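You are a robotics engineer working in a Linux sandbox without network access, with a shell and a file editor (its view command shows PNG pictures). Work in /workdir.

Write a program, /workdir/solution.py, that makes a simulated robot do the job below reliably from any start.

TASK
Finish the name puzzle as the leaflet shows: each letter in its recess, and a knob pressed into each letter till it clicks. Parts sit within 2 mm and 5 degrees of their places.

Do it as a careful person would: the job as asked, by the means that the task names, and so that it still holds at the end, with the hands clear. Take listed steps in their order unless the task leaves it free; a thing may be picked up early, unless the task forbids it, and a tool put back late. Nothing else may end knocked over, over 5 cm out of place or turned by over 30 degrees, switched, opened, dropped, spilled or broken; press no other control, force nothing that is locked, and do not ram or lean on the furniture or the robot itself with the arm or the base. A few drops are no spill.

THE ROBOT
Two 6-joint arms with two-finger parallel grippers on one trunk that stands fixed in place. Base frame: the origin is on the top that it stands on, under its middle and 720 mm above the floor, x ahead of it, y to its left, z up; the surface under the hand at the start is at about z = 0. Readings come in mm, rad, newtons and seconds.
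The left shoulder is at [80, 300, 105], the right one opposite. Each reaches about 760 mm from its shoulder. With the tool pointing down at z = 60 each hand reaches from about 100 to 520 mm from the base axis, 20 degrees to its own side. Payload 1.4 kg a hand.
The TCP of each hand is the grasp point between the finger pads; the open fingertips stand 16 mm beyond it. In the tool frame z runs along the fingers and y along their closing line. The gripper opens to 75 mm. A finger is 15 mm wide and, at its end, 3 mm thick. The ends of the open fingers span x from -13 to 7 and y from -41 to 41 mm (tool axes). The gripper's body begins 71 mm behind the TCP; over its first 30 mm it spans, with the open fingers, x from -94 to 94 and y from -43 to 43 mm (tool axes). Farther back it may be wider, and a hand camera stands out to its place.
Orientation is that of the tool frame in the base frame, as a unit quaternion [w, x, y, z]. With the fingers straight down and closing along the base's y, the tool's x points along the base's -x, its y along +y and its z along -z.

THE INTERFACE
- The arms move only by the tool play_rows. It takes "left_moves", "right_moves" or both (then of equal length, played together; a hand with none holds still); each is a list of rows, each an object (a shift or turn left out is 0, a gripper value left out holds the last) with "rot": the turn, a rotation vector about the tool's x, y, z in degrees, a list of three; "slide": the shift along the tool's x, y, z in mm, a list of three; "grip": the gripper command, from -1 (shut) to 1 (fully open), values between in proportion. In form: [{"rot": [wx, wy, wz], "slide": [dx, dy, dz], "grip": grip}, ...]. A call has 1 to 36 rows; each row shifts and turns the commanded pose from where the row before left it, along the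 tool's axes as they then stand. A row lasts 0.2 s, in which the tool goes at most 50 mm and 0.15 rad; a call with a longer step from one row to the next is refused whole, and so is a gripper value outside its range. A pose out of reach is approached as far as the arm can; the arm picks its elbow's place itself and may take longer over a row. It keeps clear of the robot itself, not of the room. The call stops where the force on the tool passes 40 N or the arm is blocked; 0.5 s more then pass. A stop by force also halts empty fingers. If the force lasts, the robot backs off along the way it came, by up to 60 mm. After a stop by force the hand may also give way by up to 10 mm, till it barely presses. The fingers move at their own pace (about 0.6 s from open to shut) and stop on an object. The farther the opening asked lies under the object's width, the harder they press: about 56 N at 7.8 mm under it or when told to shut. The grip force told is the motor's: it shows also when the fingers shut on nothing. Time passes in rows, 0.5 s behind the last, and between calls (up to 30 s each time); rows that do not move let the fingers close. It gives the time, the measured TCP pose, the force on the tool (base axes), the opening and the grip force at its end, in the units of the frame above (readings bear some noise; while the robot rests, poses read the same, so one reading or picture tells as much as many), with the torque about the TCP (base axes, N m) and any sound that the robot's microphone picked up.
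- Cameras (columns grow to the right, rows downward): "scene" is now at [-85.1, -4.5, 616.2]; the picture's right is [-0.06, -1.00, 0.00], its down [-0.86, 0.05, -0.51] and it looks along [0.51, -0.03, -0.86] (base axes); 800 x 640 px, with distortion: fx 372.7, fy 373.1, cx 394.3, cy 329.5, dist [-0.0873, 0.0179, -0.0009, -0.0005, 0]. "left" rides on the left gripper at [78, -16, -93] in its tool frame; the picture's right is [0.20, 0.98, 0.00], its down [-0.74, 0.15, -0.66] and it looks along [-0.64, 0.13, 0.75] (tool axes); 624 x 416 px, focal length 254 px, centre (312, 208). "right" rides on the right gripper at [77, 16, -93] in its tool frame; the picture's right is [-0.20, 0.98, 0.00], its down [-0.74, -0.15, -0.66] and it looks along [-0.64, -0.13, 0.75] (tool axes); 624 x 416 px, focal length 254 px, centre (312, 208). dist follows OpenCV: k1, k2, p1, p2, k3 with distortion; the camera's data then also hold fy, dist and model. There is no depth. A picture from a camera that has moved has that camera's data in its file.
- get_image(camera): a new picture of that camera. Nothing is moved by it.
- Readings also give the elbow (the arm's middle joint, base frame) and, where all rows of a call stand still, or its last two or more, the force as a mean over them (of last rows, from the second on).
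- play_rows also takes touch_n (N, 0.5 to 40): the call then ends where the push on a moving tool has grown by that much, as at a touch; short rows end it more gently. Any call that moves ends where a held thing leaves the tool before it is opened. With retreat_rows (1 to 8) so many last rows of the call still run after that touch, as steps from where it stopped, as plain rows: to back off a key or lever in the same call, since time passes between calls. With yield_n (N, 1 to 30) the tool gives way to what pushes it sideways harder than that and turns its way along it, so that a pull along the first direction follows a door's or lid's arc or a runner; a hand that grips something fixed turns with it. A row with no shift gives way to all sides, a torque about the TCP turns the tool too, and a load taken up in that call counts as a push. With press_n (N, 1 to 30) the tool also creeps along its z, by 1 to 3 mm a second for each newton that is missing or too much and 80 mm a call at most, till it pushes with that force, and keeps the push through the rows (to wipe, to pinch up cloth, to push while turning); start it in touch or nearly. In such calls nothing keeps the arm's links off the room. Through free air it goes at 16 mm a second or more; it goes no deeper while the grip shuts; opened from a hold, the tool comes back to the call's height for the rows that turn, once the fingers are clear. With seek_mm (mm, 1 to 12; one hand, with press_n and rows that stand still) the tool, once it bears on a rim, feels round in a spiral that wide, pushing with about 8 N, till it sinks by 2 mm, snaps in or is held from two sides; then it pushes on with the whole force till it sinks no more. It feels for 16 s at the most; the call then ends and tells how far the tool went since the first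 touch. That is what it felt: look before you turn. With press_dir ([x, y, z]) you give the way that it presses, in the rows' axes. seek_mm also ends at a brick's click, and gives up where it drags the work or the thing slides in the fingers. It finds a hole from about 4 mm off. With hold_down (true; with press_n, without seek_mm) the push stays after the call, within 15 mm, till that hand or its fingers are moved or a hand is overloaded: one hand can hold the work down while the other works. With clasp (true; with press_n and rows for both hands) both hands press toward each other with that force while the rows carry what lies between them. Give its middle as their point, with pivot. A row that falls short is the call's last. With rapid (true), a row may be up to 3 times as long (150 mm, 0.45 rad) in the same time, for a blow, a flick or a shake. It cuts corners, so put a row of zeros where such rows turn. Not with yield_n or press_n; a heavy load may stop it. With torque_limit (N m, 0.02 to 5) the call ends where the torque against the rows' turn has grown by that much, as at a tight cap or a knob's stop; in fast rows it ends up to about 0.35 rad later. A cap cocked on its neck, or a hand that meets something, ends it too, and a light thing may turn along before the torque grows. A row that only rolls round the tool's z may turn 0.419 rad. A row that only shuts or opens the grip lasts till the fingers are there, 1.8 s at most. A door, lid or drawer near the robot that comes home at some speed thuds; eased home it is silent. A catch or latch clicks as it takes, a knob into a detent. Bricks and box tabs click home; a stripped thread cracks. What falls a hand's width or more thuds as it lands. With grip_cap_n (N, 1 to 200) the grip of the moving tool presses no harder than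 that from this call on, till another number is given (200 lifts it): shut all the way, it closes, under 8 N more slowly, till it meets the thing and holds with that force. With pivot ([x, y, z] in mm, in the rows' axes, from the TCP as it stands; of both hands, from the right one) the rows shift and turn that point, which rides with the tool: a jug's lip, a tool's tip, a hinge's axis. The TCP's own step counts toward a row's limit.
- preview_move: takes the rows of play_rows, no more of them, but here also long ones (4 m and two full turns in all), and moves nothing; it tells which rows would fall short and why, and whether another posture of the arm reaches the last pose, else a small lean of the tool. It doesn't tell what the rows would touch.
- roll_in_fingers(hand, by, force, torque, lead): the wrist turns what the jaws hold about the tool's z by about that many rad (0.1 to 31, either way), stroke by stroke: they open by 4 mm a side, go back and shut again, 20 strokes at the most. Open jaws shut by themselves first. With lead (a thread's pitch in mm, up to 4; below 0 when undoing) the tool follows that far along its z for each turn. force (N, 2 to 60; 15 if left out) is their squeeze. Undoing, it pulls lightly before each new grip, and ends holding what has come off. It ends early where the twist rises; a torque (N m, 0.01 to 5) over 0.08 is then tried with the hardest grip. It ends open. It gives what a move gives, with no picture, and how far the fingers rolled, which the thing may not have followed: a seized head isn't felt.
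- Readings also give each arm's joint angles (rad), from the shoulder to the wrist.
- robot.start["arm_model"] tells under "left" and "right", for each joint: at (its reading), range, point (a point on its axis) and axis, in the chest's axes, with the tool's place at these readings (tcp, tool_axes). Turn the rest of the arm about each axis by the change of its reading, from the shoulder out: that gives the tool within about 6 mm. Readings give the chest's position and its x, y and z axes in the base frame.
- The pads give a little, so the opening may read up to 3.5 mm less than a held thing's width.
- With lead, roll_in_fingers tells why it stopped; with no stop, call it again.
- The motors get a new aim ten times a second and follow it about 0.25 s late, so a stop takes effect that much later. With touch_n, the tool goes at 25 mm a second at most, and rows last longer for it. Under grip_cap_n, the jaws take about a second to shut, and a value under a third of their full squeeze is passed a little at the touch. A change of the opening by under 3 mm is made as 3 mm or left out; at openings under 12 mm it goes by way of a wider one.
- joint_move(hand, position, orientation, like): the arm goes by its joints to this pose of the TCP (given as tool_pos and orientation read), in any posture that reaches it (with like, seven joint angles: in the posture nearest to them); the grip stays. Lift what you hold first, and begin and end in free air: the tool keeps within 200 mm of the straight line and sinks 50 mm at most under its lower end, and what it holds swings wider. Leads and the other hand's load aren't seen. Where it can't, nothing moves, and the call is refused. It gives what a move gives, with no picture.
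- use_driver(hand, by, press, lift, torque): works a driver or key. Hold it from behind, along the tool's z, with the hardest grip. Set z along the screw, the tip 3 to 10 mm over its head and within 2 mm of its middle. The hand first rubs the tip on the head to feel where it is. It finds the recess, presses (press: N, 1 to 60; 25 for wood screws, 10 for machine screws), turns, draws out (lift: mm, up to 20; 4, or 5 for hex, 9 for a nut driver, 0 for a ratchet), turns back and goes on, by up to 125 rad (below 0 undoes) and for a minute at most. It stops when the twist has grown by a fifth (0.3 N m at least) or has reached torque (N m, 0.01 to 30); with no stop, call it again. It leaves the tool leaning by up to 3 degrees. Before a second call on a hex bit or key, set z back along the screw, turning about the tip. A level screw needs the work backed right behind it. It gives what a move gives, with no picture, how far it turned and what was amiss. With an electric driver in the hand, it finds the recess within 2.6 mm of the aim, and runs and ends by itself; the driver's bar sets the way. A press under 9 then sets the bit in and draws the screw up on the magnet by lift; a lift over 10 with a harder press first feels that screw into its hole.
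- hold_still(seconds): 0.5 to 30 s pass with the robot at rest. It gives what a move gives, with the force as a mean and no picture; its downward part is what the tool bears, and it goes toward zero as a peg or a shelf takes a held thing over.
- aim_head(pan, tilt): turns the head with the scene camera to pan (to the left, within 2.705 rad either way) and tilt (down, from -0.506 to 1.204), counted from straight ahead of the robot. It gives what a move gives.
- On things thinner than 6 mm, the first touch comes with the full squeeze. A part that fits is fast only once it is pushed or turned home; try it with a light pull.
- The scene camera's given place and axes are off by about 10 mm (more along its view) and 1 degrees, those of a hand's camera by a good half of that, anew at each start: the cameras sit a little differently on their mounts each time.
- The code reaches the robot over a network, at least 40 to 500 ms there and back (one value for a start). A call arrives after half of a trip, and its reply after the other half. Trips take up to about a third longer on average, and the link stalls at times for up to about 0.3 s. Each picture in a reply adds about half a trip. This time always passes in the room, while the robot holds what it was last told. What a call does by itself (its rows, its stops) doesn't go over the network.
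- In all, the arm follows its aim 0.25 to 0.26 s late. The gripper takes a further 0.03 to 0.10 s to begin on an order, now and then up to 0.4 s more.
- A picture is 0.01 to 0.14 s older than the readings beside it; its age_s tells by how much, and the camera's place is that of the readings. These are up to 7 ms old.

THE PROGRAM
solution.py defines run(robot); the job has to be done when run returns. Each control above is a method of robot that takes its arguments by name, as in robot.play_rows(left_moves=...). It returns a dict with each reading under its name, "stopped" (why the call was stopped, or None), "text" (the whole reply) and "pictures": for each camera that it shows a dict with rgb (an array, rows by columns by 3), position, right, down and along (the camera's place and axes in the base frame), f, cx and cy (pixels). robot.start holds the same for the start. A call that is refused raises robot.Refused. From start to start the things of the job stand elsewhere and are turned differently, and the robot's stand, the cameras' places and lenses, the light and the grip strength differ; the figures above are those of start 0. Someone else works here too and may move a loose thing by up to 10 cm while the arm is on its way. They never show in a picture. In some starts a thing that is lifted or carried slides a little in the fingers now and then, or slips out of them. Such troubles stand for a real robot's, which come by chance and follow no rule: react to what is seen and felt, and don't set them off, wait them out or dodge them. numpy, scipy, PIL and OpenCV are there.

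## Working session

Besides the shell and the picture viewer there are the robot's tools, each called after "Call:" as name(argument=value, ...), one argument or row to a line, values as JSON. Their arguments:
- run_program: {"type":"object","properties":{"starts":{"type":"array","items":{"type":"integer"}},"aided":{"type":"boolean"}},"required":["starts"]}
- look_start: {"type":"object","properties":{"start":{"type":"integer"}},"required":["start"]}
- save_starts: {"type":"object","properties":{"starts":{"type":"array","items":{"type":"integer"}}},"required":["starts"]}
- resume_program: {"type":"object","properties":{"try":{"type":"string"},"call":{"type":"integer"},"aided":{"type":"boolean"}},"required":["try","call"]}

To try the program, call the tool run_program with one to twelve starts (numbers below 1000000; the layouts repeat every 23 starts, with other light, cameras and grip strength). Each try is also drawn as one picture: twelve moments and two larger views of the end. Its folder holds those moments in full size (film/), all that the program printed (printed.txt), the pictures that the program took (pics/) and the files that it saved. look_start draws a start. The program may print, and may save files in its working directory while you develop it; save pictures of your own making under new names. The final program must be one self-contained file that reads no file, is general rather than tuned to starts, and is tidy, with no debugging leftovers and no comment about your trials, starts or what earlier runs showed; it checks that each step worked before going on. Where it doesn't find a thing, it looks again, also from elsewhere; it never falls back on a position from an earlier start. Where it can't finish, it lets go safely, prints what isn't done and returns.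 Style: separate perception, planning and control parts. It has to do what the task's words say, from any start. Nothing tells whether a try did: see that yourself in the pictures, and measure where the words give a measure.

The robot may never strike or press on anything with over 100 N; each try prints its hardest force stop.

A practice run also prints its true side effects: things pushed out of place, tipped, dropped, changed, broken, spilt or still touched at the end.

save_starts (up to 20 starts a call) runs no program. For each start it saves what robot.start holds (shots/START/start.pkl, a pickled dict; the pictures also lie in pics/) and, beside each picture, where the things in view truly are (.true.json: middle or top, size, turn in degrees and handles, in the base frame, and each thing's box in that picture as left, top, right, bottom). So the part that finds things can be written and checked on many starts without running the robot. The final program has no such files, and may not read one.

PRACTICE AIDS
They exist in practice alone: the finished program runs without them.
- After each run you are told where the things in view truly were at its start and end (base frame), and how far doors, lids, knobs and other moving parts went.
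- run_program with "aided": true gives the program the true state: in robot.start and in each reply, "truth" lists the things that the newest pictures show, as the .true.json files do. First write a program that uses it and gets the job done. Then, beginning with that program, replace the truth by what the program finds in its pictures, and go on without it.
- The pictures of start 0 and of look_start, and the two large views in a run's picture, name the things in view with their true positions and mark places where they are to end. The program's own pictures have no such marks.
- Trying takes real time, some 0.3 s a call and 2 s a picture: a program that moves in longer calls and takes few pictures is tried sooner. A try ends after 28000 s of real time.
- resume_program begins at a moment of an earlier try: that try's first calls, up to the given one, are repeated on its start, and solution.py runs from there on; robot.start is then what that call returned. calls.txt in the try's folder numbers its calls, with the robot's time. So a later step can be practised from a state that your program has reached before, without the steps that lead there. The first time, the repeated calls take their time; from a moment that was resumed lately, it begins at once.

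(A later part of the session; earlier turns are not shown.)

```bash
cd /workdir/dev; cat src/45_knobs.py src/50_planning.py
```

```text
# ======================================================================================
# Perception: knobs
# ======================================================================================


def knob_surface():
    """Rows (z, radius, slant of the normal) along a knob's profile, its rims included."""
    steps = np.diff(KNOB_PROFILE, axis=0)
    slants = np.arctan2(-steps[:, 1], steps[:, 0])
    rows = [(*(corner + share * step), slant) for corner, step, slant in zip(KNOB_PROFILE, steps, slants)
            for share in np.arange(0.2, length(step), 0.4) / length(step)]
    rims = zip(KNOB_PROFILE, np.r_[-np.pi / 2, slants], np.r_[slants, np.pi / 2])
    return np.array(rows + [(*corner, slant) for corner, first, last in rims for slant in np.arange(first, last, 0.02)])


KNOB_SURFACE = knob_surface()


def knob_outline(eye):
    """Points, directions and normals of a knob's outline for an eye in its frame."""
    z, radius, slant = np.tile(KNOB_SURFACE, (2, 1)).T
    cosine = (radius - np.tan(slant) * (eye[2] - z)) / max(length(eye[:2]), 1e-6)
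    around = np.arctan2(eye[1], eye[0]) + np.repeat([-1, 1], len(z) // 2) * np.arccos(np.clip(cosine, -1, 1))
    outward = np.c_[np.cos(around), np.sin(around)]
    points = at_height(outward * radius[:, None], z)[np.abs(cosine) < 1]
    normals = at_height(outward * np.cos(slant)[:, None], np.sin(slant))[np.abs(cosine) < 1]
    spaced = np.unique(np.round(points / 1.3) @ [1, 100, 10000], return_index=True)[1]
    points, normals = points[spaced], normals[spaced]
    sights = unit(eye - points)
    ray = (points + 0.4 * normals)[:, None] + np.arange(-24, 25, 1.5)[:, None] * sights[:, None]
    free = np.all(length(ray[..., :2]) > np.interp(ray[..., 2], *KNOB_PROFILE.T, left=0, right=0), axis=1)
    return points[free], np.cross(normals, sights)[free], normals[free]


def opponents(image):
    """A picture's brightness, and how much each pixel is warm and is green."""
    return np.log(image + 25) @ np.array([(1 / 3, 1.5, -0.75), (1 / 3, 0, 1.5), (1 / 3, -1.5, -0.75)], np.float32)


def edge_field(image, floor):
    """The directions of edges, doubled, as vectors whose length is near 1 on a clear edge."""
    down, right = np.gradient(image, axis=(0, 1))
    energy = (down ** 2 + right ** 2).sum(2)
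    doubled = np.dstack([(right ** 2 - down ** 2).sum(2), (2 * right * down).sum(2)])
    return (doubled / (0.6 * energy + 0.4 * blurred(energy, 2) + floor ** 2)[..., None]).astype(np.float32)


def sharp_edges(view):
    """The field of sharp edges, less the even grain of the wood."""
    channels = opponents(view.rgb)
    field = edge_field(blurred(channels, 0.8) - blurred(channels, 3), 0.02) * (view.hidden == 0)[..., None]
    return field - blurred(field, 8)


def doubled(normals):
    return np.c_[normals[:, 0] ** 2 - normals[:, 1] ** 2, 2 * normals.prod(1)]


def match_knob(view, field, poses, radius):
    """The best score of some knob poses, each slid within a radius, with that pose and its slide in pixels."""
    middle = carry(poses[0], KNOB_MIDDLE)
    reach, half = (int(size * view.scale(middle)) + 1 for size in (radius, 26))
    centre = np.round(view.pixels(middle)).astype(int)
    patch = cv2.warpAffine(field, np.c_[np.eye(2), reach + half - centre], (2 * (reach + half) + 1,) * 2)
    matches = []
    for pose in poses:
        pixels, normals = view.edge_normals(pose, *knob_outline(carry(invert(pose), view.eye)))
        columns, rows = np.clip(np.round(pixels).astype(int) - centre + half, 0, 2 * half).T
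        template = np.zeros((2 * half + 1, 2 * half + 1, 2), np.float32)
        np.add.at(template, (rows, columns), doubled(normals))
        _, total, _, corner = cv2.minMaxLoc(cv2.matchTemplate(patch, template, cv2.TM_CCORR))
        matches.append((total - 0.22 * len(pixels), total / len(pixels), pose, np.array(corner) - reach))
    return max(matches, key=lambda match: match[0])[1:]


def fit_knob(view, pose, reaches, prior, expected=None):
    """Fit a knob to the edges around it."""
    def measure(pose, reach):
        points, along, outward = knob_outline(carry(invert(pose), view.eye))
        keep = view.sees(carry(pose, points))
        pixels, normals = view.edge_normals(pose, points[keep], along[keep], outward[keep])
        across = slopes(view.smooth, pixels, normals, reach)
        offsets, peaks = strongest(np.hypot(length(across), 2 * (across[..., 0] - across[..., 2])))
        return Edges(points[keep], normals, offsets, peaks > 4, np.ones(keep.sum()))
    return fit_pose(view, pose, measure, reaches, prior, expected)


def knob_agreement(view, field, pose):
    """The points of a knob's outline that are in sight, and how well the picture's edges follow each."""
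    points, along, outward = knob_outline(carry(invert(pose), view.eye))
    pixels, normals = view.edge_normals(pose, points, along, outward)
    agreement = np.max([(lookup(field, pixels + step * normals) * doubled(normals)).sum(1) for step in (-0.6, 0, 0.6)], axis=0)
    return points[view.shows(pixels)], np.minimum(agreement, 1)[view.shows(pixels)]


def knob_likeness(view, field, pose):
    """How clearly a knob shows at a pose: it has edges on all sides and the colour of wood."""
    points, agreement = knob_agreement(view, field, pose)
    sideways = points @ np.cross(Z, carry(invert(pose), view.eye)) > 0
    quarters = 2 * (points[:, 2] > KNOB_MIDDLE[2] - 2) + sideways
    scores = np.sort([agreement[quarters == quarter].sum() / max((quarters == quarter).sum(), 4) for quarter in range(4)])
    red, green, blue = np.percentile(lookup(view.smooth, view.pixels(carry(pose, np.outer(np.arange(-3, 19), Z)))), 30, axis=0)
    wooden = red > 40 and 0.25 < blue / red < 0.93 and 0.2 < (green - blue) / (red - blue) < 0.95
    return (scores.mean() + scores[:2].mean()) / 2 * wooden


def knob_spots(view, workplace, near, radius):
    """Places within a radius where edges of many directions lie close together, the likeliest first."""
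    frame = shift(at_height(near, BOARD_TOP + 4))
    flat, seen = view.flattened(view.smooth, frame, (radius, radius))
    field = edge_field(blurred(opponents(flat), 1.2), 0.02) * cv2.erode(seen.astype(np.uint8), np.ones((5, 5)))[..., None]
    corners = blurred(length(field), 8) - length(blurred(field, 8))
    rows, columns = np.nonzero((corners == cv2.dilate(corners, np.ones((25, 25)))) & (corners > 0.05) & seen)
    spots = place(frame) + at_height(np.c_[columns, rows][np.argsort(-corners[rows, columns])] - radius, 0)
    steep = view.eye[2] - spots[:, 2] > 0.5 * length(view.eye - spots)
    return spots[steep & workplace.in_work_area(spots)]


def settled(view, pose, workplace):
    """A lying knob's pose, moved along the lines of sight till it rests on the floor, where that is even."""
    ends = carry(pose, np.outer([0, KNOB_SHOULDER], Z))
    floors = np.r_[workplace.floor(ends, -2), workplace.floor(ends, 2)]
    if np.ptp(floors) > 0:
        return pose
    head, shoulder = view.on_plane(view.pixels(ends), floors[0] + HEAD_RADIUS - [0, KNOB_SHOULDER * np.sin(KNOB_DROOP)])
    return lying_knob(head, np.arctan2(*(shoulder - head)[1::-1]))


def find_standing_knob(view, field, mouth):
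    """The knob that stands in a hole; its clarity is low if there is none."""
    pose = standing_knob(mouth)
    if not view.sees(carry(pose, Knob.shell)).all():
        return Knob(pose, 0.0)
    slide = match_knob(view, field, pose[None], 5)[2]
    ends = view.on_plane(view.pixels(place(pose)) + np.array([0 * slide, slide]), pose[2, 3])
    fit = fit_knob(view, shift(ends[1] - ends[0]) @ pose, (2, 2), trust((3, 3, 0.7), 0.01))
    return Knob(fit.pose, knob_likeness(view, field, fit.pose))


def find_knobs(view, workplace, near, radius, on_base=False):
    """The loose knobs that stand in the stands, or lie within a radius of a place."""
    field, found = sharp_edges(view), []
    standing = [find_standing_knob(view, field, mouth) for mouth in workplace.stands]
    if any(knob.clarity for knob in standing): trace("   stands", np.array([knob.clarity for knob in standing]))  #DEV
    kept = [knob for knob in standing if knob.clarity > 0.5]
    for knob in kept:
        view.hide_part(knob)
    view.hide_things(workplace, base_too=not on_base)
    field = sharp_edges(view)
    for spot in knob_spots(view, workplace, near, radius)[:40 if on_base else 16]:
        middle = view.on_plane(view.pixels(spot), workplace.floor(spot) + HEAD_RADIUS - 0.8)
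        score, pose, slide = match_knob(view, field, lying_knob(middle, np.arange(0, 360, 12) * DEG) @ shift(-KNOB_MIDDLE), 17)
        if score > 0.3:
            ends = view.on_plane(view.pixels(middle) + np.array([0 * slide, slide]), middle[2])
            fit = fit_knob(view, shift(ends[1] - ends[0]) @ pose, (3, 2, 2), trust((3, 5, 5), (0.3, 0.15, 0.01)))
            found.append(Knob(settled(view, fit.pose, workplace), knob_likeness(view, field, fit.pose)))
    for knob in sorted(found, key=lambda knob: -knob.clarity):
        if knob.clarity > 0.39 and all(length(knob.middle - other.middle) > 14 for other in kept):
            kept.append(knob)
    return kept


def find_knob_again(view, expected):
    """The pose of a knob that is still within some mm of where it was, at the same height; or None."""
    field = sharp_edges(view)
    slide = match_knob(view, field, expected[None], 5)[2]
    ends = view.on_plane(view.pixels(place(expected)) + np.array([0 * slide, slide]), expected[2, 3])
    prior = trust_moved(trust((3, 3, 0.3), (0.03, 0.03, 0.1)), shift(-place(expected)) @ expected) + trust(100, (1, 1, 0.01))
    fit = fit_knob(view, shift(ends[1] - ends[0]) @ expected, (3, 2, 2), prior)
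    agreement = knob_agreement(view, field, fit.pose)[1]
    trace("      again", agreement.mean(), len(agreement), fit.support)  #DEV
    return fit.pose if len(agreement) >= 20 and agreement.mean() > 0.36 else None


def find_held_knob(view, tool, expected):
    """The pose in the tool's frame of a knob between the fingers, however it has swung; or None."""
    field, head = sharp_edges(view), shift(place(expected) * [1, 0, 1])
    found = []
    for swings, radius, bonus in ((np.array([swing_of(expected)]), 1.5, 2), (np.arange(-12, 113, 4) * DEG, 4, 0)):
        _, pose, slide = match_knob(view, field, tool @ head @ turn(Y, swings), radius)
        slid = shift(view.pose[:3, :2] @ slide / view.scale(place(pose))) @ pose
        prior = trust_moved(trust((1.8, 0.7, 0.8), 1), turn(Y, swing_of(invert(tool) @ pose))) + trust(100, (0.08, 0.2, 0.01))
        fit = fit_knob(view, slid, (2, 2, 2), prior, pose)
        agreement = knob_agreement(view, field, fit.pose)[1]
        trace("      held", agreement.mean(), len(agreement), fit.support, place(invert(tool) @ fit.pose), swing_of(invert(tool) @ fit.pose) / DEG)  #DEV
        found.append(((agreement - 0.3).sum() + bonus, agreement.mean(), invert(tool) @ fit.pose))
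    _, clearness, held = max(found, key=lambda option: option[0])
    return held if clearness > 0.35 else None


# ======================================================================================
# Planning: free room and paths
# ======================================================================================


RANDOM = np.random.default_rng(0)


class Obstacles:
    """Distances to the things on the table, which are kept as outlines with a height each."""
    CORNER = np.array([-120.0, -820.0])
    SHAPE = (1900, 660)

    def __init__(self, workplace, without=()):
        self.workplace = workplace
        layers = {}

        def add(outline, top):
            fill(layers.setdefault(top, np.ones(self.SHAPE, np.uint8)), outline - self.CORNER, 0)
        for outline in workplace.clutter:
            add(outline, 28.0)
            add(outline.mean(0) + 0.75 * (outline - outline.mean(0)), 75.0)
        for free, part in itertools.product(layers.values(), workplace.parts):  # cloth gives way where a part is to be taken
            fill(free, part.middle[:2] + 52 * circle(24) - self.CORNER)
        add(workplace.on_table(BASE_OUTLINE), BASE_TOP)
        add(workplace.on_table(STOPS_OUTLINE), STOP_TOP)
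        for stand in STAND_PLACES:
            add(workplace.on_table(stand + STAND_OUTLINE), STOP_TOP)
        for part in workplace.parts:
            for outline, _, top in [] if part in without else part.solids():
                add(outline, 3.0 * np.ceil(top / 3 - 0.2))
        add(48 * circle(24), 700.0)
        for hand in HANDS:
            add(arm_foot(hand)[:2] + 52 * circle(24), 160.0)
        self.layers = {top: cv2.distanceTransform(free, cv2.DIST_L2, 5) for top, free in layers.items()}

    def to_things(self, points):
        cells = np.clip(np.nan_to_num(points[..., :2] - self.CORNER + 0.5), 0, np.array(self.SHAPE[::-1]) - 1).astype(int)
        gaps = []
        for top, distances in self.layers.items():
            beside, above = distances[cells[..., 1], cells[..., 0]], points[..., 2] - top
            gaps.append(np.where(beside > 0, np.hypot(beside, np.maximum(above, 0)), above))
        return np.min(gaps, axis=0)

    def to_floor(self, points):
        return points[..., 2] - np.minimum(self.workplace.floor(points, 2.0), BOARD_TOP)

    def to_shelf(self, points):
        back, z = carry(invert(self.workplace.base), points)[..., 1] - SHELF_FRONT, points[..., 2]
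        level = np.maximum(np.maximum(SHELF_UNDERSIDE - z, z - SHELF_TOP), 0)
        leaflet = (z - SHELF_TOP) * np.sin(LEAFLET_LEAN) - back * np.cos(LEAFLET_LEAN)
        return np.minimum(np.hypot(np.maximum(-back, 0), level), np.where(z > SHELF_TOP, leaflet, np.inf))

    def room(self, poses, balls):
        """The least distance of balls that ride on poses to anything."""
        points = carry(poses, balls[:, :3])
        gaps = np.minimum(np.minimum(self.to_things(points), self.to_floor(points)), self.to_shelf(points))
        return (gaps - balls[:, 3]).min(axis=-1)

    def room_of_arm(self, chain, joints, opening):
        """The room of the arm and of the hand, without its fingertips."""
        upper, fore, wrist, tool = chain.links(joints)
        hand_balls = np.vstack([body_balls(chain.hand), *finger_balls(opening).reshape(2, -1, 4)[:, -6:]])
        limb = carry(invert(upper) @ tool, hand_balls[:, :3])
        to_limb = np.hypot(length(limb[..., :2]), np.maximum(limb[..., 2] - UPPER_ARM, 0)) - hand_balls[:, 3] - 42
        return np.min([self.room(tool, hand_balls), self.room(wrist, WRIST_BALLS), self.room(fore, FOREARM_BALLS[1:]),
                       to_limb.min(axis=-1)], axis=0)

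    def room_of_all(self, chain, joints, opening, load=NO_LOAD):
        """The room of the arm, its fingers, and the balls that cover its load."""
        balls = np.vstack([finger_balls(opening), load])
        return np.minimum(self.room_of_arm(chain, joints, opening), self.room(chain.tool(joints), balls))


def joint_line(start, end, step):
    count = max(1, int(np.ceil(np.abs(end - start).max() / step)))
    return np.linspace(start, end, count + 1)


def joint_distance(start, end):
    return length((end - start) * [1.0, 1.0, 1.0, 0.6, 0.6, 0.35])


def plan_path(start, goal, room, margin):
    """Joint waypoints from start to goal with a margin of room, less only near the ends; or None."""
    at_ends = room(np.array([start, goal]))

    def advance(a, b):
        """The free part of the line from a to b."""
        line = joint_line(a, b, 0.02)
        allowed = np.minimum(at_ends[0] + 40 * joint_distance(line, start), at_ends[1] + 40 * joint_distance(line, goal))
        blocked = room(line) < np.minimum(margin, allowed - 1.5)
        return line[:max(1, blocked.argmax() - 3)] if blocked.any() else line

    def is_free(a, b):
        return np.array_equal(advance(a, b)[-1], b)

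    def grow(tree, target):
        """Add a branch toward a target to a tree, which is a list of paths from its root."""
        path = min(tree, key=lambda path: joint_distance(path[-1], target))
        line = advance(path[-1], target)
        if len(line) > 1:
            tree.append(path + [line[-1]])
            return tree[-1]
        return None

    def shortened(path):
        for _ in range(60):
            if len(path) > 2:
                first, last = np.sort(RANDOM.choice(len(path) - 1, 2, replace=False))
                a, b = (path[k] + RANDOM.uniform() * (path[k + 1] - path[k]) for k in (first, last))
                for trial in ([], [a], [b], [a, b]):
                    trial = [path[first], *trial, path[last + 1]]
                    if len(trial) <= last - first + 2 and all(map(is_free, trial, trial[1:])):
                        path = path[:first] + trial + path[last + 2:]
                        break
        return path
    if is_free(start, goal):
        return [start, goal]
    trees = [[start]], [[goal]]
    for attempt in range(700):
        spread = RANDOM.uniform(0.05, 0.25 + attempt / 500) * np.array([0.6, 1, 1, 1, 0.7, 0.5])
        target = start + RANDOM.uniform(-0.1, 1.1) * (goal - start) + spread * RANDOM.normal(size=6)
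        branch = grow(trees[attempt % 2], np.clip(target, JOINT_LOW + 0.08, JOINT_HIGH - 0.08))
        other = branch and grow(trees[1 - attempt % 2], branch[-1])
        if other and np.array_equal(other[-1], branch[-1]):
            path = branch + other[-2::-1]
            return shortened(path[::-1] if attempt % 2 else path)
    return None


# ======================================================================================
# Planning: viewpoints
# ======================================================================================


def viewpoints(arm, aims, distances, obstacles, margin, count):
    """Joints and camera poses from which a hand's camera looks down at one of some points."""
    chain, mount = arm.chain, arm.camera_on_tool
    tools = (turn(Z, RANDOM.uniform(-np.pi, np.pi, count)) @ FINGERS_DOWN
             @ turn(Y, RANDOM.uniform(-20 * DEG, 35 * DEG, count)) @ turn(X, RANDOM.uniform(-25 * DEG, 25 * DEG, count)))
    cameras = tools @ mount
    sights = cameras[:, :3, :3] @ unit(np.array([0.0, -0.33, 1.0]))
    cameras[:, :3, 3] = aims[RANDOM.integers(len(aims), size=count)] - sights * RANDOM.uniform(*distances, (count, 1))
    joints = chain.joints_for(cameras @ invert(mount))
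    keep = (joint_room(joints) > 0.1) & (sights[:, 2] < -0.6)
    joints, cameras = joints[keep], cameras[keep]
    keep = obstacles.room_of_all(chain, joints, FULL_OPENING) > margin
    return joints[keep], cameras[keep]


def coverage(lens, cameras, points, farthest):
    """Which points each camera would see, from near enough and steeply enough."""
    local = carry(invert(cameras), points)
    steep = place(cameras)[:, 2:] - points[:, 2] > 0.6 * length(local)
    return lens.shows(lens.project(local), 25) & (length(local) < farthest) & steep


def calibration_views(arm, obstacles, count):
    """Joints from which a hand sees much of the base, in postures that differ widely."""
    marks = carry(obstacles.workplace.base, [(u, v, 0) for u in np.linspace(-150, 150, 16) for v in (-28, 28)])
    joints, cameras = viewpoints(arm, marks, (170, 330), obstacles, 32, 4000)
    seen = coverage(arm.lens, cameras, marks, 380).sum(1)
    joints, seen = joints[seen >= 0.7 * seen.max(initial=1)], seen[seen >= 0.7 * seen.max(initial=1)]
    if not len(joints):
        return []
    chosen = [joints[seen.argmax()]]
    while len(chosen) < count:
        chosen.append(joints[np.min([joint_distance(joints, other) for other in chosen], axis=0).argmax()])
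    tour = [chosen.pop(0)]
    while chosen:
        tour.append(chosen.pop(int(joint_distance(np.array(chosen), tour[-1]).argmin())))
    return tour


def close_view(arms, part, obstacles, used):
    """The first of some arms that can see a part from near by, and not from a place already used, with its joints; or None."""
    points = part.middle + 1.5 * (carry(part.pose, part.shell) - part.middle)
    for farthest, arm in itertools.product((220, 330), arms):
        joints, cameras = viewpoints(arm, part.middle[None], (140, farthest), obstacles, 16, 2500)
        keep = coverage(arm.lens, cameras, points, farthest + 70).all(axis=1)
        sights = place(cameras) - part.middle
        costs = length(sights) / 100 - 3 * unit(sights)[:, 2] + 0.5 * np.abs(joints[:, 5])
        costs += sum(3 * np.exp(-length(place(cameras) - eye) / 50) for eye in used)
        if keep.any():
            return arm, joints[keep][costs[keep].argmin()]
    return None


def survey_cells(workplace, margin):
    """Points that cover the board, and the table within a margin of it."""
    (left, near), (right, far) = BOARD_OUTLINE[0] - margin, BOARD_OUTLINE[2] + [margin, 10]
    cells = carry(workplace.base, [(u, v, -6) for u in np.arange(left, right + 1, 20) for v in np.arange(far, near - 1, -20)])
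    return cells[np.all([length(cells - arm_foot(hand)) > 85 for hand in HANDS], axis=0) & (length(cells) > 85)]


def survey_views(arms, cells, obstacles):
    """Few views that show all the cells: each is an arm, its joints, and the middle of the cells that it adds."""
    options, seen = [], []
    for arm in arms:
        joints, cameras = viewpoints(arm, cells, (170, 290), obstacles, 20, 6000)
        options += [(arm, posture) for posture in joints]
        seen.append(coverage(arm.lens, cameras, cells, 310))
    seen, chosen = np.vstack(seen), []
    while seen.sum(1).max(initial=0) > 1:
        best = seen.sum(1).argmax()
        chosen.append((*options[best], cells[seen[best]].mean(axis=0)))
        cells, seen = cells[~seen[best]], seen[:, ~seen[best]]
    return chosen


def parking_joints(hand):
    """A posture out of the way, with the hand high and turned off to its own side."""
    return np.array([SIDE[hand] * 1.45, -0.25, 1.55, 1.2, 0.0, 0.0])
```

```bash
cd /workdir/dev; cat src/55_moves.py
```

```text
# ======================================================================================
# Planning: grasps, and moves from one place to another
# ======================================================================================

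# Where a letter can be pinched: middle, direction of the closing line in degrees, width, and a cost.
PINCHES = {
    "H": [(0, 0, 0, 46, 0), (0, 16, 0, 46, 0.5), (0, -16, 0, 46, 0.5), (15.5, 0, 90, 56, 0.7), (-15.5, 0, 90, 56, 0.7)],
    "A": [(-2.2, -20.8, 16.9, 49.8, 0.6), (2.2, -20.8, -16.9, 49.8, 0.6), (9.8, 0, 90, 56, 0.6), (-9.8, 0, 90, 56, 0.6)],
    "Z": [(0, 0, 90, 56, 0), (12, 0, 90, 56, 0.5), (-12, 0, 90, 56, 0.5), (0, 21, 0, 44, 0.9), (0, -21, 0, 44, 0.9)],
    "E": [(-2, 0, 90, 56, 0), (11, 0, 90, 56, 0.6), (-13, 0, 90, 56, 0.5), (0, 21.4, 0, 42, 0.9), (0, -21.4, 0, 42, 0.9)],
    "L": [(-12, 0, 0, 16, 0.3), (-12, 16, 0, 16, 1.0), (-12, 0, 90, 56, 0.2), (0, -20.4, 0, 40, 0.6),
          (10, -20.4, 90, 15.2, 1.1)]}
PINCH_DEPTH = 7.5
HOVER = 30.0


@dataclass(eq=False)
class Grasp:
    """A tool pose in a part's frame; the fingers come and go with a gap on each side."""
    tool: np.ndarray
    width: float
    gap: float
    cost: float
    exact: bool = True  # false where it will only do for laying the part down again


@dataclass
class Move:
    """One arm takes a part and brings it to its final place, or to one for a new grasp."""
    arm: object
    grasp: Grasp
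    goal: np.ndarray  # a letter's pose at the end
    final: bool
    cost: float


def letter_grasps(name):
    grasps = []
    for (x, y, direction, width, cost), flip, skew, tilt in itertools.product(
            PINCHES[name], (0, 180), (0, -12, 12), np.arange(-48, 37, 6) * DEG):
        tips = shift([x, y, LETTER_THICKNESS - PINCH_DEPTH + 6 * abs(np.sin(tilt))])
        tool = tips @ turn(Z, (direction + flip + skew - 90) * DEG) @ FINGERS_DOWN @ turn(Y, tilt) @ shift([-1.2, 0, -FINGER_END])
        grasps += [Grasp(tool, width, gap + 2 * bool(skew), cost + 5 * (tilt - 0.2) ** 2 + 1.5 * bool(skew) + extra,
                         exact=not skew and tilt > -15 * DEG) for gap, extra in ((7.5, 0), (4.0, 0.6))]
    return grasps


def posture_costs(chain, tools, openings, obstacles, rise):
    """How awkward tool poses are, when they are reached from a height above; inf where impossible."""
    joints = chain.joints_for(np.array([tools, raised(tools, rise / 2), raised(tools, rise)]))
    slack = joint_room(joints).min(axis=0)
    costs = np.full(len(tools), np.inf)
    for opening in np.unique(openings):
        chosen = (slack > 0.04) & (openings == opening)
        if chosen.any():
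            arm_room = obstacles.room_of_arm(chain, joints[:, chosen], opening).min(axis=0)
            finger_room = obstacles.room(tools[chosen], finger_balls(opening))
            cost = np.exp(-slack[chosen] / 0.12) + 3 * np.exp(-arm_room / 8) + 2 * np.exp(-finger_room / 2)
            costs[chosen] = np.where((arm_room > 4) & (finger_room > 1), cost, np.inf)
    return costs


def strain(arm, point):
    """The cost of fine work far from an arm's foot, where the arm gives most."""
    return max(length((point - arm_foot(arm.hand))[:2]) - 380, 0) ** 2 / 50 ** 2


def grasp_costs(chain, grasps, pose, obstacles, gap=None, rise=HOVER):
    """The costs of holding a part at a pose with each of some grasps."""
    openings = np.array([grasp.width + 2 * (gap or grasp.gap) for grasp in grasps])
    return posture_costs(chain, pose @ np.array([grasp.tool for grasp in grasps]), openings, obstacles, rise)


def free_spots(obstacles, radius):
    """Places on the board where a part can be laid down, those between the arms first."""
    grid = carry(obstacles.workplace.base, [(u, v, BOARD_TOP - BASE_TOP) for u in np.arange(-380, 381, 20)
                                            for v in np.arange(radius - 136, 30, 10)])
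    spots = grid[obstacles.to_things(grid) > radius + 5]
    awkward = np.max([length(spots - arm_foot(hand)) for hand in HANDS], axis=0) - np.minimum(obstacles.to_things(spots), 70)
    chosen = []
    for spot in spots[np.argsort(awkward)]:
        if len(chosen) < 8 and all(length(spot - other) > 38 for other in chosen):
            chosen.append(spot)
    return chosen


def best_of(grasps, costs, count):
    order = [k for k in np.argsort(costs)[:count] if np.isfinite(costs[k])]
    return [grasps[k] for k in order], costs[order]


def letter_pick_cost(arm, letter, obstacles):
    grasps = letter_grasps(letter.name)
    return (grasp_costs(arm.chain, grasps, letter.pose, obstacles) + [grasp.cost for grasp in grasps]).min()


def plan_letter(letter, arms, obstacles):
    """The possible moves of a letter: into its recess, or to a spot from where that can be done."""
    grasps = letter_grasps(letter.name)
    own = np.array([grasp.cost for grasp in grasps])
    inexact = np.array([0 if grasp.exact else np.inf for grasp in grasps])
    seats = [seat_pose(obstacles.workplace.base, letter.name) @ turn(Z, angle) for angle in (0, np.pi)[:1 + (letter.name in "HZ")]]
    picks = {arm: own + grasp_costs(arm.chain, grasps, letter.pose, obstacles) + strain(arm, letter.middle) / 2 for arm in arms}
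    moves, endings = [], []
    for arm, seat in itertools.product(arms, seats):
        setting = own + inexact + grasp_costs(arm.chain, grasps, seat, obstacles, gap=3.0) + strain(arm, place(seat))
        moves += [Move(arm, grasp, seat, True, cost) for grasp, cost in zip(grasps, picks[arm] + setting)]
        endings.append((arm, *best_of(grasps, setting, 12)))
    if min(move.cost for move in moves) > 5:
        starts = [(arm, *best_of(grasps, picks[arm], 6)) for arm in arms]
        for spot, angle in itertools.product(free_spots(obstacles, 36), np.arange(0, 360, 45) * DEG):
            relay = shift(spot) @ turn(Z, angle)
            onward = min([(costs + grasp_costs(arm.chain, options, relay, obstacles)).min()
                          for arm, options, costs in endings if options], default=np.inf)
            for arm, options, costs in starts:
                if options and np.isfinite(onward):
                    costs = costs + grasp_costs(arm.chain, options, relay, obstacles, gap=3.0) + onward + 3
                    moves += [Move(arm, grasp, relay, False, cost) for grasp, cost in zip(options, costs)]
    return [move for move in moves if np.isfinite(move.cost)]


# A knob is taken by its head.  If it was lying, it is then swung into line with the fingers:
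# in a light grip, its tip is pushed against one of the stops around the base.
GOOD_SWING = 8 * DEG
SWING_SLACK = 10 * DEG
GOOD_HOLD = shift([0, 0, 11.5]) @ turn(Y, GOOD_SWING)
AT_FINGERTIPS = shift([1.2, 0, FINGER_END - KNOB_PROFILE[0, 0]])
LOW_HOVER = 20.0


def is_in_line(held):
    return abs(swing_of(held) - GOOD_SWING) < SWING_SLACK


def attitudes(yaws, tilts, leans):
    """Tool attitudes: fingers down, turned, tilted about their closing line and leant along it."""
    yaw, tilt, lean = np.reshape(np.meshgrid(yaws, tilts, leans), (3, -1))
    return turn(Z, yaw) @ FINGERS_DOWN @ turn(X, lean) @ turn(Y, tilt)


def fingertips(opening):
    """The corners of the fingers' ends, in the tool frame."""
    corners = np.array([(x, y, FINGER_END) for x in (-4.8, 7.2) for y in (0, 2.6)])
    return np.vstack([finger_points(corners, side, opening) for side in (-1, 1)])


def knob_grasps(knob, workplace):
    """Ways to take a knob by its head, with the fingers as far down as the floor lets them."""
    head, axis = place(knob.pose), knob.pose[:3, 2]
    if axis[2] < -0.8:
        turns = attitudes(np.arange(0, 360, 15) * DEG, np.arange(-18, 1, 6) * DEG, np.array([0, -15, 15]) * DEG)
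    else:
        yaws = np.arctan2(axis[1], axis[0]) + np.add.outer([0, 180], [0, -14, 14]).ravel() * DEG
        turns = attitudes(yaws, np.arange(-40, 25, 8) * DEG, np.array([0, -10, 10, -18, 18, -25, 25, -31, 31]) * DEG)
    tools = shift(head) @ turns @ shift(-np.outer(1.2 - 8 * turns[:, 2, 0], X) - FINGER_END * Z)

    def depths(opening):
        tips = carry(tools, fingertips(opening))
        return np.minimum((tips[..., 2] - workplace.floor(tips, 1.5)).min(axis=1) / -tools[:, 2, 2], HEAD_RADIUS)
    shut, grasps = depths(2 * HEAD_RADIUS), []
    pegs = np.swapaxes(turns[:, :3, :3], 1, 2) @ axis
    costs = (3 * (1 + turns[:, 2, 2]) + 5 * np.abs(pegs[:, 1]) + 0.25 * np.maximum(5.5 - shut, 0) ** 2
             + np.abs(np.arctan2(pegs[:, 0], pegs[:, 2]) - GOOD_SWING))
    for gap, extra in ((7.0, 0), (3.5, 0.8)):
        depth = np.minimum(depths(2 * (HEAD_RADIUS + gap)), shut)
        for k in np.flatnonzero((depth > -0.2) & (shut > 2) & (np.abs(pegs[:, 1]) < 0.3)):
            tool = invert(knob.pose) @ tools[k] @ shift(depth[k] * Z)
            grasps.append(Grasp(tool, 2 * HEAD_RADIUS, gap, costs[k] + extra + 0.3 * (shut[k] - depth[k]), shut[k] > 2.8))
    return grasps


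def knob_picks(arm, knob, obstacles, count):
    """An arm's best grasps of a knob, and their costs."""
    grasps = knob_grasps(knob, obstacles.workplace)
    if not grasps:
        return [], np.zeros(0)
    costs = grasp_costs(arm.chain, grasps, raised(knob.pose, 2.5), obstacles, rise=LOW_HOVER)
    return best_of(grasps, costs + [grasp.cost for grasp in grasps] + strain(arm, knob.middle) / 2, count)


def knob_pick_cost(arm, knob, obstacles):
    return knob_picks(arm, knob, obstacles, 1)[1].min(initial=np.inf)


def stop_faces(base):
    """Frames on the stops' outer faces, a little over the board, with x into the stop."""
    (end, side), height = STOPS_OUTLINE[2], BOARD_TOP + 3.5 - BASE_TOP
    faces = [(-end, v, 0) for v in (-22, 0, 22)] + [(u, -side, 90) for u in range(-140, 141, 20)]
    return np.array([base @ turn(Z, half) @ shift([u, v, height]) @ turn(Z, angle * DEG)
                     for u, v, angle in faces for half in (0, np.pi)])


def pivot_path(face, held, lean, shares):
    """Tool poses that swing a held knob upright about its tip, from a lean toward a face's x."""
    excess = swing_of(held) - GOOD_SWING
    leans = np.clip(excess, -lean, lean) * (1 - shares)
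    tips = shift(np.outer(1.2 * np.abs(np.sin(leans)) - 2.7, X)) @ turn(Z, np.pi * (excess > 0)) @ FINGERS_DOWN
    return face @ (tips @ turn(Y, leans) @ shift(-KNOB_TIP * Z) @ turn(Y, excess * (shares - 1) - GOOD_SWING) @ shift(-place(held)))


def plan_pivot(arm, held, obstacles):
    """The best way to swing a held knob: its cost, the face, and the lean to begin with."""
    best = (np.inf, None, None)
    faces = stop_faces(obstacles.workplace.base)
    faces = faces[obstacles.to_things(carry(faces, [(-16, 0, -3), (-28, 0, -3)])).min(axis=1) > 12]
    strains = np.array([strain(arm, spot) / 2 for spot in place(faces)])
    for lean, skew in itertools.product(np.array([46, 53, 60, 66]) * DEG, np.array([0, -25, 25]) * DEG):
        tools = pivot_path((faces @ turn(Z, skew))[:, None], held, lean, np.array([0, 0.5, 1])).reshape(-1, 4, 4)
        costs = posture_costs(arm.chain, tools, np.full(len(tools), 13.0), obstacles, 14).reshape(-1, 3).mean(axis=1)
        costs += strains + abs(skew) + ((lean - 46 * DEG) / (13 * DEG)) ** 2
        if costs.min(initial=np.inf) < best[0]:
            best = (costs.min(), faces[costs.argmin()] @ turn(Z, skew), lean)
    return best


def plan_insertion(arm, held, mouth, obstacles):
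    """The cost of the best tool pose that has a held knob pressed into a hole, and that pose."""
    tools = standing_knob(mouth @ turn(Z, np.arange(0, 360, 10) * DEG)) @ invert(held)
    costs = posture_costs(arm.chain, tools, np.full(len(tools), 26.0), obstacles, HOVER) + strain(arm, place(mouth))
    return costs.min(), tools[costs.argmin()]


def plan_knob(knob, mouth, arms, obstacles, count):
    """The best few moves of a knob for each arm: on to a hole, or to a spot for a better grasp."""
    endings = {arm: plan_insertion(arm, GOOD_HOLD, mouth, obstacles)[0] for arm in arms}
    relay, moves = 6 + min(endings.values()), []
    for arm in arms:
        for grasp, cost in zip(*knob_picks(arm, knob, obstacles, count)):
            held = invert(grasp.tool)
            onward = endings[arm] if grasp.exact else np.inf
            if onward < relay and not is_in_line(held):
                onward += plan_pivot(arm, held, obstacles)[0] + 1.5 * (swing_of(held) < 0)
            moves.append(Move(arm, grasp, None, onward < relay, cost + min(onward, relay)))
    return moves


def plan_laying(arm, obstacles):
    """The tool pose at which a held part lies on the board at a free spot; or None."""
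    if isinstance(arm.part, Knob):
        tilt = np.copysign(np.pi / 2 - KNOB_DROOP, swing_of(arm.held)) - swing_of(arm.held)
    else:
        tilt = -swing_of(arm.held @ FINGERS_DOWN)
    turns = attitudes(np.arange(0, 360, 30) * DEG, [tilt, np.clip(tilt, -25 * DEG, 20 * DEG)], [0])
    shell = carry(arm.held, arm.part.shell)
    lowest = carry(turns, np.vstack([shell, fingertips(arm.opening)]))[..., 2].min(axis=1)
    turns = shift(-at_height(carry(turns, shell.mean(axis=0)), lowest)) @ turns
    askew = np.abs(np.arcsin(turns[:, 2, 0]) + tilt)
    best = (np.inf, None)
    for rank, spot in enumerate(free_spots(obstacles, 34)):
        tools = shift(spot) @ turns
        costs = posture_costs(arm.chain, raised(tools, 3), np.full(len(tools), arm.opening + 10), obstacles, HOVER)
        costs += 8 * askew + 0.3 * rank + RANDOM.uniform(0, 0.5)
        best = min(best, (costs.min(), tools[costs.argmin()]), key=lambda option: option[0])
    return best[1]


def plan_push(part, arms, obstacles, pick_cost):
    """For a part that can't be taken as it lies: an arm, and where its shut fingers begin and end a push; or None."""
    floor = obstacles.workplace.floor
    balls, radii = carry(part.pose, part.balls[:, :3]), part.balls[:, 3]
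    centre = np.average(balls, axis=0, weights=radii ** 3)
    turns = attitudes(np.arange(0, 360, 15) * DEG, np.array([0, -15, -30]) * DEG, np.array([0, -20, 20, -32, 32, -42, 42]) * DEG)
    best = (np.inf, None)
    for way in at_height(circle(12), 0):
        in_lane = np.abs((balls - centre) @ np.cross(Z, way)) < radii + 6
        touch = centre - way * (3 + ((centre - balls) @ way + radii)[in_lane].max())
        for distance in (14, 28, 50):
            passing = at_height(balls, part.middle[2]) + np.multiply.outer(np.linspace(0.4, 1, 4) * distance, way)[:, None]
            if (obstacles.to_things(passing) < radii - 2).any() or floor(passing).max() > floor(balls).max():
                break
            pushed = replace(part, pose=shift(distance * way + (floor(centre + distance * way) - floor(centre)) * Z) @ part.pose)
            onward = min(pick_cost(arm, pushed, obstacles) for arm in arms) + distance / 25 + RANDOM.uniform(0, 0.5)
            if onward >= best[0]:
                continue
            stroke = touch + np.outer([-7, distance / 2, distance], way)
            tools = shift(stroke[:, None]) @ turns @ shift([-1.2, 0, -FINGER_END])
            tips = carry(tools, fingertips(0))
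            tools = shift(np.outer((floor(tips, 1.5) - tips[..., 2]).max(axis=(0, 2)) + 2, Z)) @ tools
            for arm in arms:
                costs = posture_costs(arm.chain, tools.reshape(-1, 4, 4), np.zeros(3 * len(turns)), obstacles, LOW_HOVER)
                costs = costs.reshape(3, -1).mean(axis=0) + 3 * (1 + turns[:, 2, 2]) + 2 * np.abs(turns[:, :3, 0] @ way) + onward
                if costs.min() < best[0]:
                    best = (costs.min(), (arm, *tools[[0, 2], costs.argmin()]))
    return best[1]
```

```bash
cd /workdir/dev; cat src/70_control.py
```

```text
# ======================================================================================
# Control
# ======================================================================================

FIRM_GRIP, LIGHT_GRIP = 50.0, 4.0
HARDEST_PUSH = 34.0


class Setback(Exception):
    """A step did not go as planned; what is known has to be checked before another try."""


def require(condition, trouble):
    if not condition:
        raise Setback(trouble)


class Arm:
    """One arm with its hand camera.  Its poses are the true ones, by the calibration."""
    # How far each joint comes to rest behind its command, and its stiffness in N mm per rad.
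    FRICTION_LAG = np.array([4.0, 11.0, 10.0, 9.0, 8.0, 7.0]) * 1e-3
    STIFFNESS = np.array([80.0, 80.0, 80.0, 15.0, 12.0, 12.0]) * 1e3

    def __init__(self, robot, hand):
        self.robot, self.hand, self.chain = robot, hand, Chain(hand)
        self.snaps = 0
        self.note(robot.start)
        self.direction = np.zeros(6)
        self.lose_command()
        picture = robot.start["pictures"][hand]
        self.stated_mount = invert(tool_pose(hand, self.readings)) @ stated_pose(picture)
        self.camera_on_tool = self.stated_mount
        self.lens = Lens(picture)
        self.lens.hide_hand(self.stated_mount, FULL_OPENING, 20)
        self.part = self.held = None  # what the fingers hold, and its pose in the tool's frame

    # ---- state

    def note(self, reply):
        angles, side = reply[self.hand + "_joint angles"], SIDE[self.hand]
        self.readings = np.array([-side * angles[0], angles[1], angles[3], angles[4], side * (angles[5] - np.pi / 2), side * angles[6]])
        pose = tool_pose(self.hand, self.readings)
        pose[:3, 3] = reply[self.hand + "_tool_pos"]
        self.refine_readings(pose)
        self.opening = reply[self.hand + "_gripper_width"]
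        self.force = np.linalg.norm(reply[self.hand + "_contact_force"])
        self.snaps += any(sound in str(reply.get("heard")) for sound in ("snap", "click"))
        self.reply = reply  #DEV
        if reply.get("heard"): trace("HEARD", reply["heard"])  #DEV

    def refine_readings(self, pose):
        """Poses are read more finely than joint angles."""
        joints = solve_joints(self.hand, pose)
        if np.all(np.abs(joints - self.readings) < 0.1):
            self.readings = joints

    @property
    def trend(self):
        return np.tanh((self.command - self.readings) / 0.004)

    @property
    def joints(self):
        return self.readings + self.chain.error(self.readings, self.trend)

    @property
    def tool(self):
        return self.chain.tool(self.joints)

    @property
    def load(self):
        """Balls that cover what the fingers hold, in the tool's frame."""
        return NO_LOAD if self.part is None else np.c_[carry(self.held, self.part.balls[:, :3]), self.part.balls[:, 3]]

    def picture(self):
        picture = self.robot.get_image(camera=self.hand)["pictures"][self.hand]
        self.refine_readings(stated_pose(picture) @ invert(self.stated_mount))
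        return picture

    def look(self, margin=3):
        """A new view, in which the hand is marked as hidden with a margin in pixels."""
        picture = self.picture()
        view = View(picture, self.tool @ self.camera_on_tool)
        view.hide_hand(self.camera_on_tool, self.opening, margin)
        trace_view(self, picture, view)  #DEV
        return view

    # ---- commands

    def play(self, rows, **options):
        """Play rows, all of which have to come through."""
        try:
            reply = self.robot.play_rows(**{self.hand + "_moves": rows}, **options)
        except self.robot.Refused as refusal:
            raise Setback(f"a move was refused: {refusal}") from None
        self.note(reply)
        if reply["stopped"] or any("out of reach" in key for key in reply):
            trace("STOPPED", reply["text"][:900])  #DEV
            self.lose_command()
            raise Setback(f"the {self.hand} arm was stopped: {reply['stopped'] or 'out of reach'}")

    def send(self, commands):
        """Give the joints commands, one a row."""
        poses = tool_pose(self.hand, np.vstack([self.command, commands]))
        rows = [{"slide": step[:3].tolist(), "rot": (step[3:] / DEG).tolist()} for step in untwist(invert(poses[:-1]) @ poses[1:])]
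        for first in range(0, len(rows), 36):
            self.play(rows[first:first + 36])
            self.command = commands[min(first + 36, len(rows)) - 1]
        trace_play(self, len(rows))  #DEV

    def lose_command(self):
        self.command, self.command_known = self.readings, False
        self.droop = np.zeros(6)

    def regain_command(self):
        """After a stop the commanded pose is only roughly known; set it anew where the hand is."""
        if not self.command_known:
            pose = tool_pose(self.hand, self.readings)
            x, y, z, w = Rotation.from_matrix(pose[:3, :3]).as_quat().tolist()
            self.command = self.readings
            try:
                self.note(self.robot.joint_move(hand=self.hand, position=place(pose).tolist(), orientation=[w, x, y, z]))
                self.command_known = True
            except self.robot.Refused:  # the rough command has to do till the hand is in free air
                trace("REFUSED joint_move")  #DEV
                pass

    def grip(self, opening, force=200.0):
        """Open to a width, or shut with a force."""
        if opening < 1 or abs(opening - self.opening) > 1.5:
            self.play([{"grip": float(np.clip(2 * opening / FULL_OPENING - 1, -1, 1))}, {}, {}], grip_cap_n=force)

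    def let_go(self, gap):
        """Open the fingers by a gap on each side."""
        self.part = self.held = None
        self.grip(self.opening + 2 + 2 * gap)

    # ---- quick moves, good to some mm

    def move(self, path):
        """Take the true joints along a path, one posture a row.

        The commands lead each joint by its friction and by the droop that the last move showed.
        """
        self.regain_command()
        commands, reached = [], self.joints
        for joints in path:
            moving = np.abs(joints - reached) > 0.0005
            self.direction = np.where(moving, np.sign(joints - reached), self.direction)
            reached = np.where(moving, joints, reached)
            lead = self.droop + self.FRICTION_LAG * self.direction
            commands.append(reached - self.chain.error(reached - self.chain.offset, np.tanh(lead / 0.004)) + lead)
        self.send(commands + commands[-1:])
        self.droop = np.clip(self.command - self.readings - self.FRICTION_LAG * self.direction, -0.03, 0.03)

    def travel(self, waypoints):
        """Go through true joint angles, easing into and out of each."""
        path = []
        for start, end in zip(waypoints, waypoints[1:]):
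            poses = tool_pose(self.hand, np.linspace(start, end, 21))
            steps = untwist(invert(poses[:-1]) @ poses[1:])
            count = int(20 * max(length(steps[:, :3]).max() / 26, length(steps[:, 3:]).max() / 0.085)) + 2
            shares = np.linspace(0, 1, count + 1)[1:]
            path += [start + (end - start) * (share - 0.4 * np.sin(2 * np.pi * share) / (2 * np.pi)) for share in shares]
        self.droop = np.zeros(6)
        self.move(path)

    def slide(self, goal, step=10.0):
        """Take the tool straight to a pose, so many mm a row."""
        way = untwist(invert(self.tool) @ goal)
        count = int(max(length(way[:3]) / step, length(way[3:]) / 0.06)) + 1
        path = self.chain.joints_for(between(self.tool, goal, np.linspace(0, 1, count + 1)[1:]))
        require(joint_room(path).min() > -0.06, f"a pose is beyond the {self.hand} arm's reach")
        self.move(np.clip(path, JOINT_LOW + 0.01, JOINT_HIGH - 0.01))

    def rise(self, height):
        self.slide(raised(self.tool, height))

    # ---- fine moves, led by the readings

    def miss(self, goal, point):
        """How far a point of the tool is from where a goal pose has it, in the base's axes."""
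        return carry(goal, point) - carry(self.tool, point)

    def steer(self, aim, point, onward):
        """One step of a slow loop that draws the tool to an aim, and moves it on to the next one."""
        frame = shift(point)
        miss = untwist(invert(self.tool @ frame) @ aim @ frame)
        step = frame @ twist(np.r_[np.clip(0.7 * miss[:3], -2.5, 2.5), np.clip(0.5 * miss[3:], -0.01, 0.01)]) @ invert(frame)
        command = solve_joints(self.hand, tool_pose(self.hand, self.command) @ step @ invert(aim) @ onward)
        require(joint_room(command) > -0.02, f"a pose is beyond the {self.hand} arm's reach")
        self.send(joint_line(self.command, command, 0.05)[1:])

    def guide(self, path, point):
        """Take the tool closely along a path of poses."""
        for aim, onward in zip(path, path[1:]):
            self.steer(aim, point, onward)
            trace("      guide", self.miss(onward, point), D(invert(self.tool) @ onward)[3:])  #DEV

    def lower(self, goal, point, tolerance, step, clear=0.0):
        """Come down on a pose till something is in the way, and tell the height that is left.

        Near the height at which the way is no longer clear, the tool goes slowly, and only while in line.
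        The push that tells of a touch is taken off again.
        """
        lead, unloaded = -5.0, self.command  # at first the joints may have to turn back through their friction
        for _ in range(int(-self.miss(goal, point)[2] / step) + 26):
            miss = self.miss(goal, point)
            height, off = -miss[2], length(miss[:2]) / (tolerance + max(-miss[2] - clear - 4, 0) / 5)
            trace("      lower", lead, miss, untwist(invert(self.tool) @ goal)[3:] / DEG)  #DEV
            if height < 0.8 and (off < 1 or clear > 0):
                break
            if lead > 9:
                self.send(joint_line(self.command, unloaded, 0.02)[1:])
                break
            drop = np.clip(max(abs(height - clear), lead) / 2, 0.8, step) * np.clip(2 - off, 0, 1) * (height > 0.8)
            self.steer(raised(goal, height), point, raised(goal, height - drop))
            sunk = height + self.miss(goal, point)[2]
            lead, unloaded = (0.0, self.command) if sunk > max(0.6 * drop, 0.5) else (lead + drop - sunk, unloaded)
        return -self.miss(goal, point)[2]

    def press(self, point, travel):
        """Press down at a point of the tool ever harder, till a snap is heard or the point has gone some way.

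        Each joint is led by what its share of the force bends it.  The force is taken off again.
        """
        command, start, snaps = self.command, self.tool, self.snaps
        for _ in range(20):
            gone = length(self.miss(start, point))
            if self.snaps > snaps or gone > travel or self.force > HARDEST_PUSH:
                break
            force = np.clip((HARDEST_PUSH - self.force) / 4, 1.5, 4.0)
            lead = -force * self.chain.jacobian(self.joints, point)[:, 2] / self.STIFFNESS
            self.send(joint_line(self.command, self.command + lead, 0.01)[1:])
            trace("      press", self.miss(start, point), self.force)  #DEV
        self.send(joint_line(self.command, command, 0.02)[1:])
        return gone


class Body:
    """Both arms and the head, moving about a work place."""

    def __init__(self, robot):
        self.robot = robot
        self.arms = [Arm(robot, hand) for hand in HANDS]
        self.workplace = None

    def obstacles(self, *without):
        """All that is on the table, but for some parts and what the hands hold."""
        return Obstacles(self.workplace, [*without, *(arm.part for arm in self.arms)])

    def nearest_arms(self, point):
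        """The arms, the one that works best at a point first."""
        return sorted(self.arms, key=lambda arm: abs(length(arm_foot(arm.hand) - point) - 260))

    def travel(self, arm, joints, margin):
        require(joint_room(joints) > 0, f"a pose is beyond the {arm.hand} arm's reach")
        obstacles = self.obstacles()
        waypoints = plan_path(arm.joints, joints, lambda path: obstacles.room_of_all(arm.chain, path, arm.opening, arm.load), margin)
        require(waypoints, f"the {arm.hand} arm has no free path")
        arm.travel(waypoints)

    def park(self, arm):
        if joint_distance(arm.joints, parking_joints(arm.hand)) > 0.15:
            self.travel(arm, parking_joints(arm.hand), 20)

    def go(self, arm, joints, margin=14.0):
        """Take an arm somewhere, with the other one out of its way."""
        for other in self.arms:
            if other is not arm:
                self.park(other)
        self.travel(arm, joints, margin)

    def hover(self, arm, tool, height):
        self.go(arm, arm.chain.joints_for(raised(tool, height)))

    def overview(self, pan):
        """The scene camera's view of the table in a direction."""
        self.robot.aim_head(pan=float(pan), tilt=1.02)
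        picture = self.robot.get_image(camera="scene")["pictures"]["scene"]
        view = View(picture, stated_pose(picture))
        trace_view(None, picture, view)  #DEV
        return view
```

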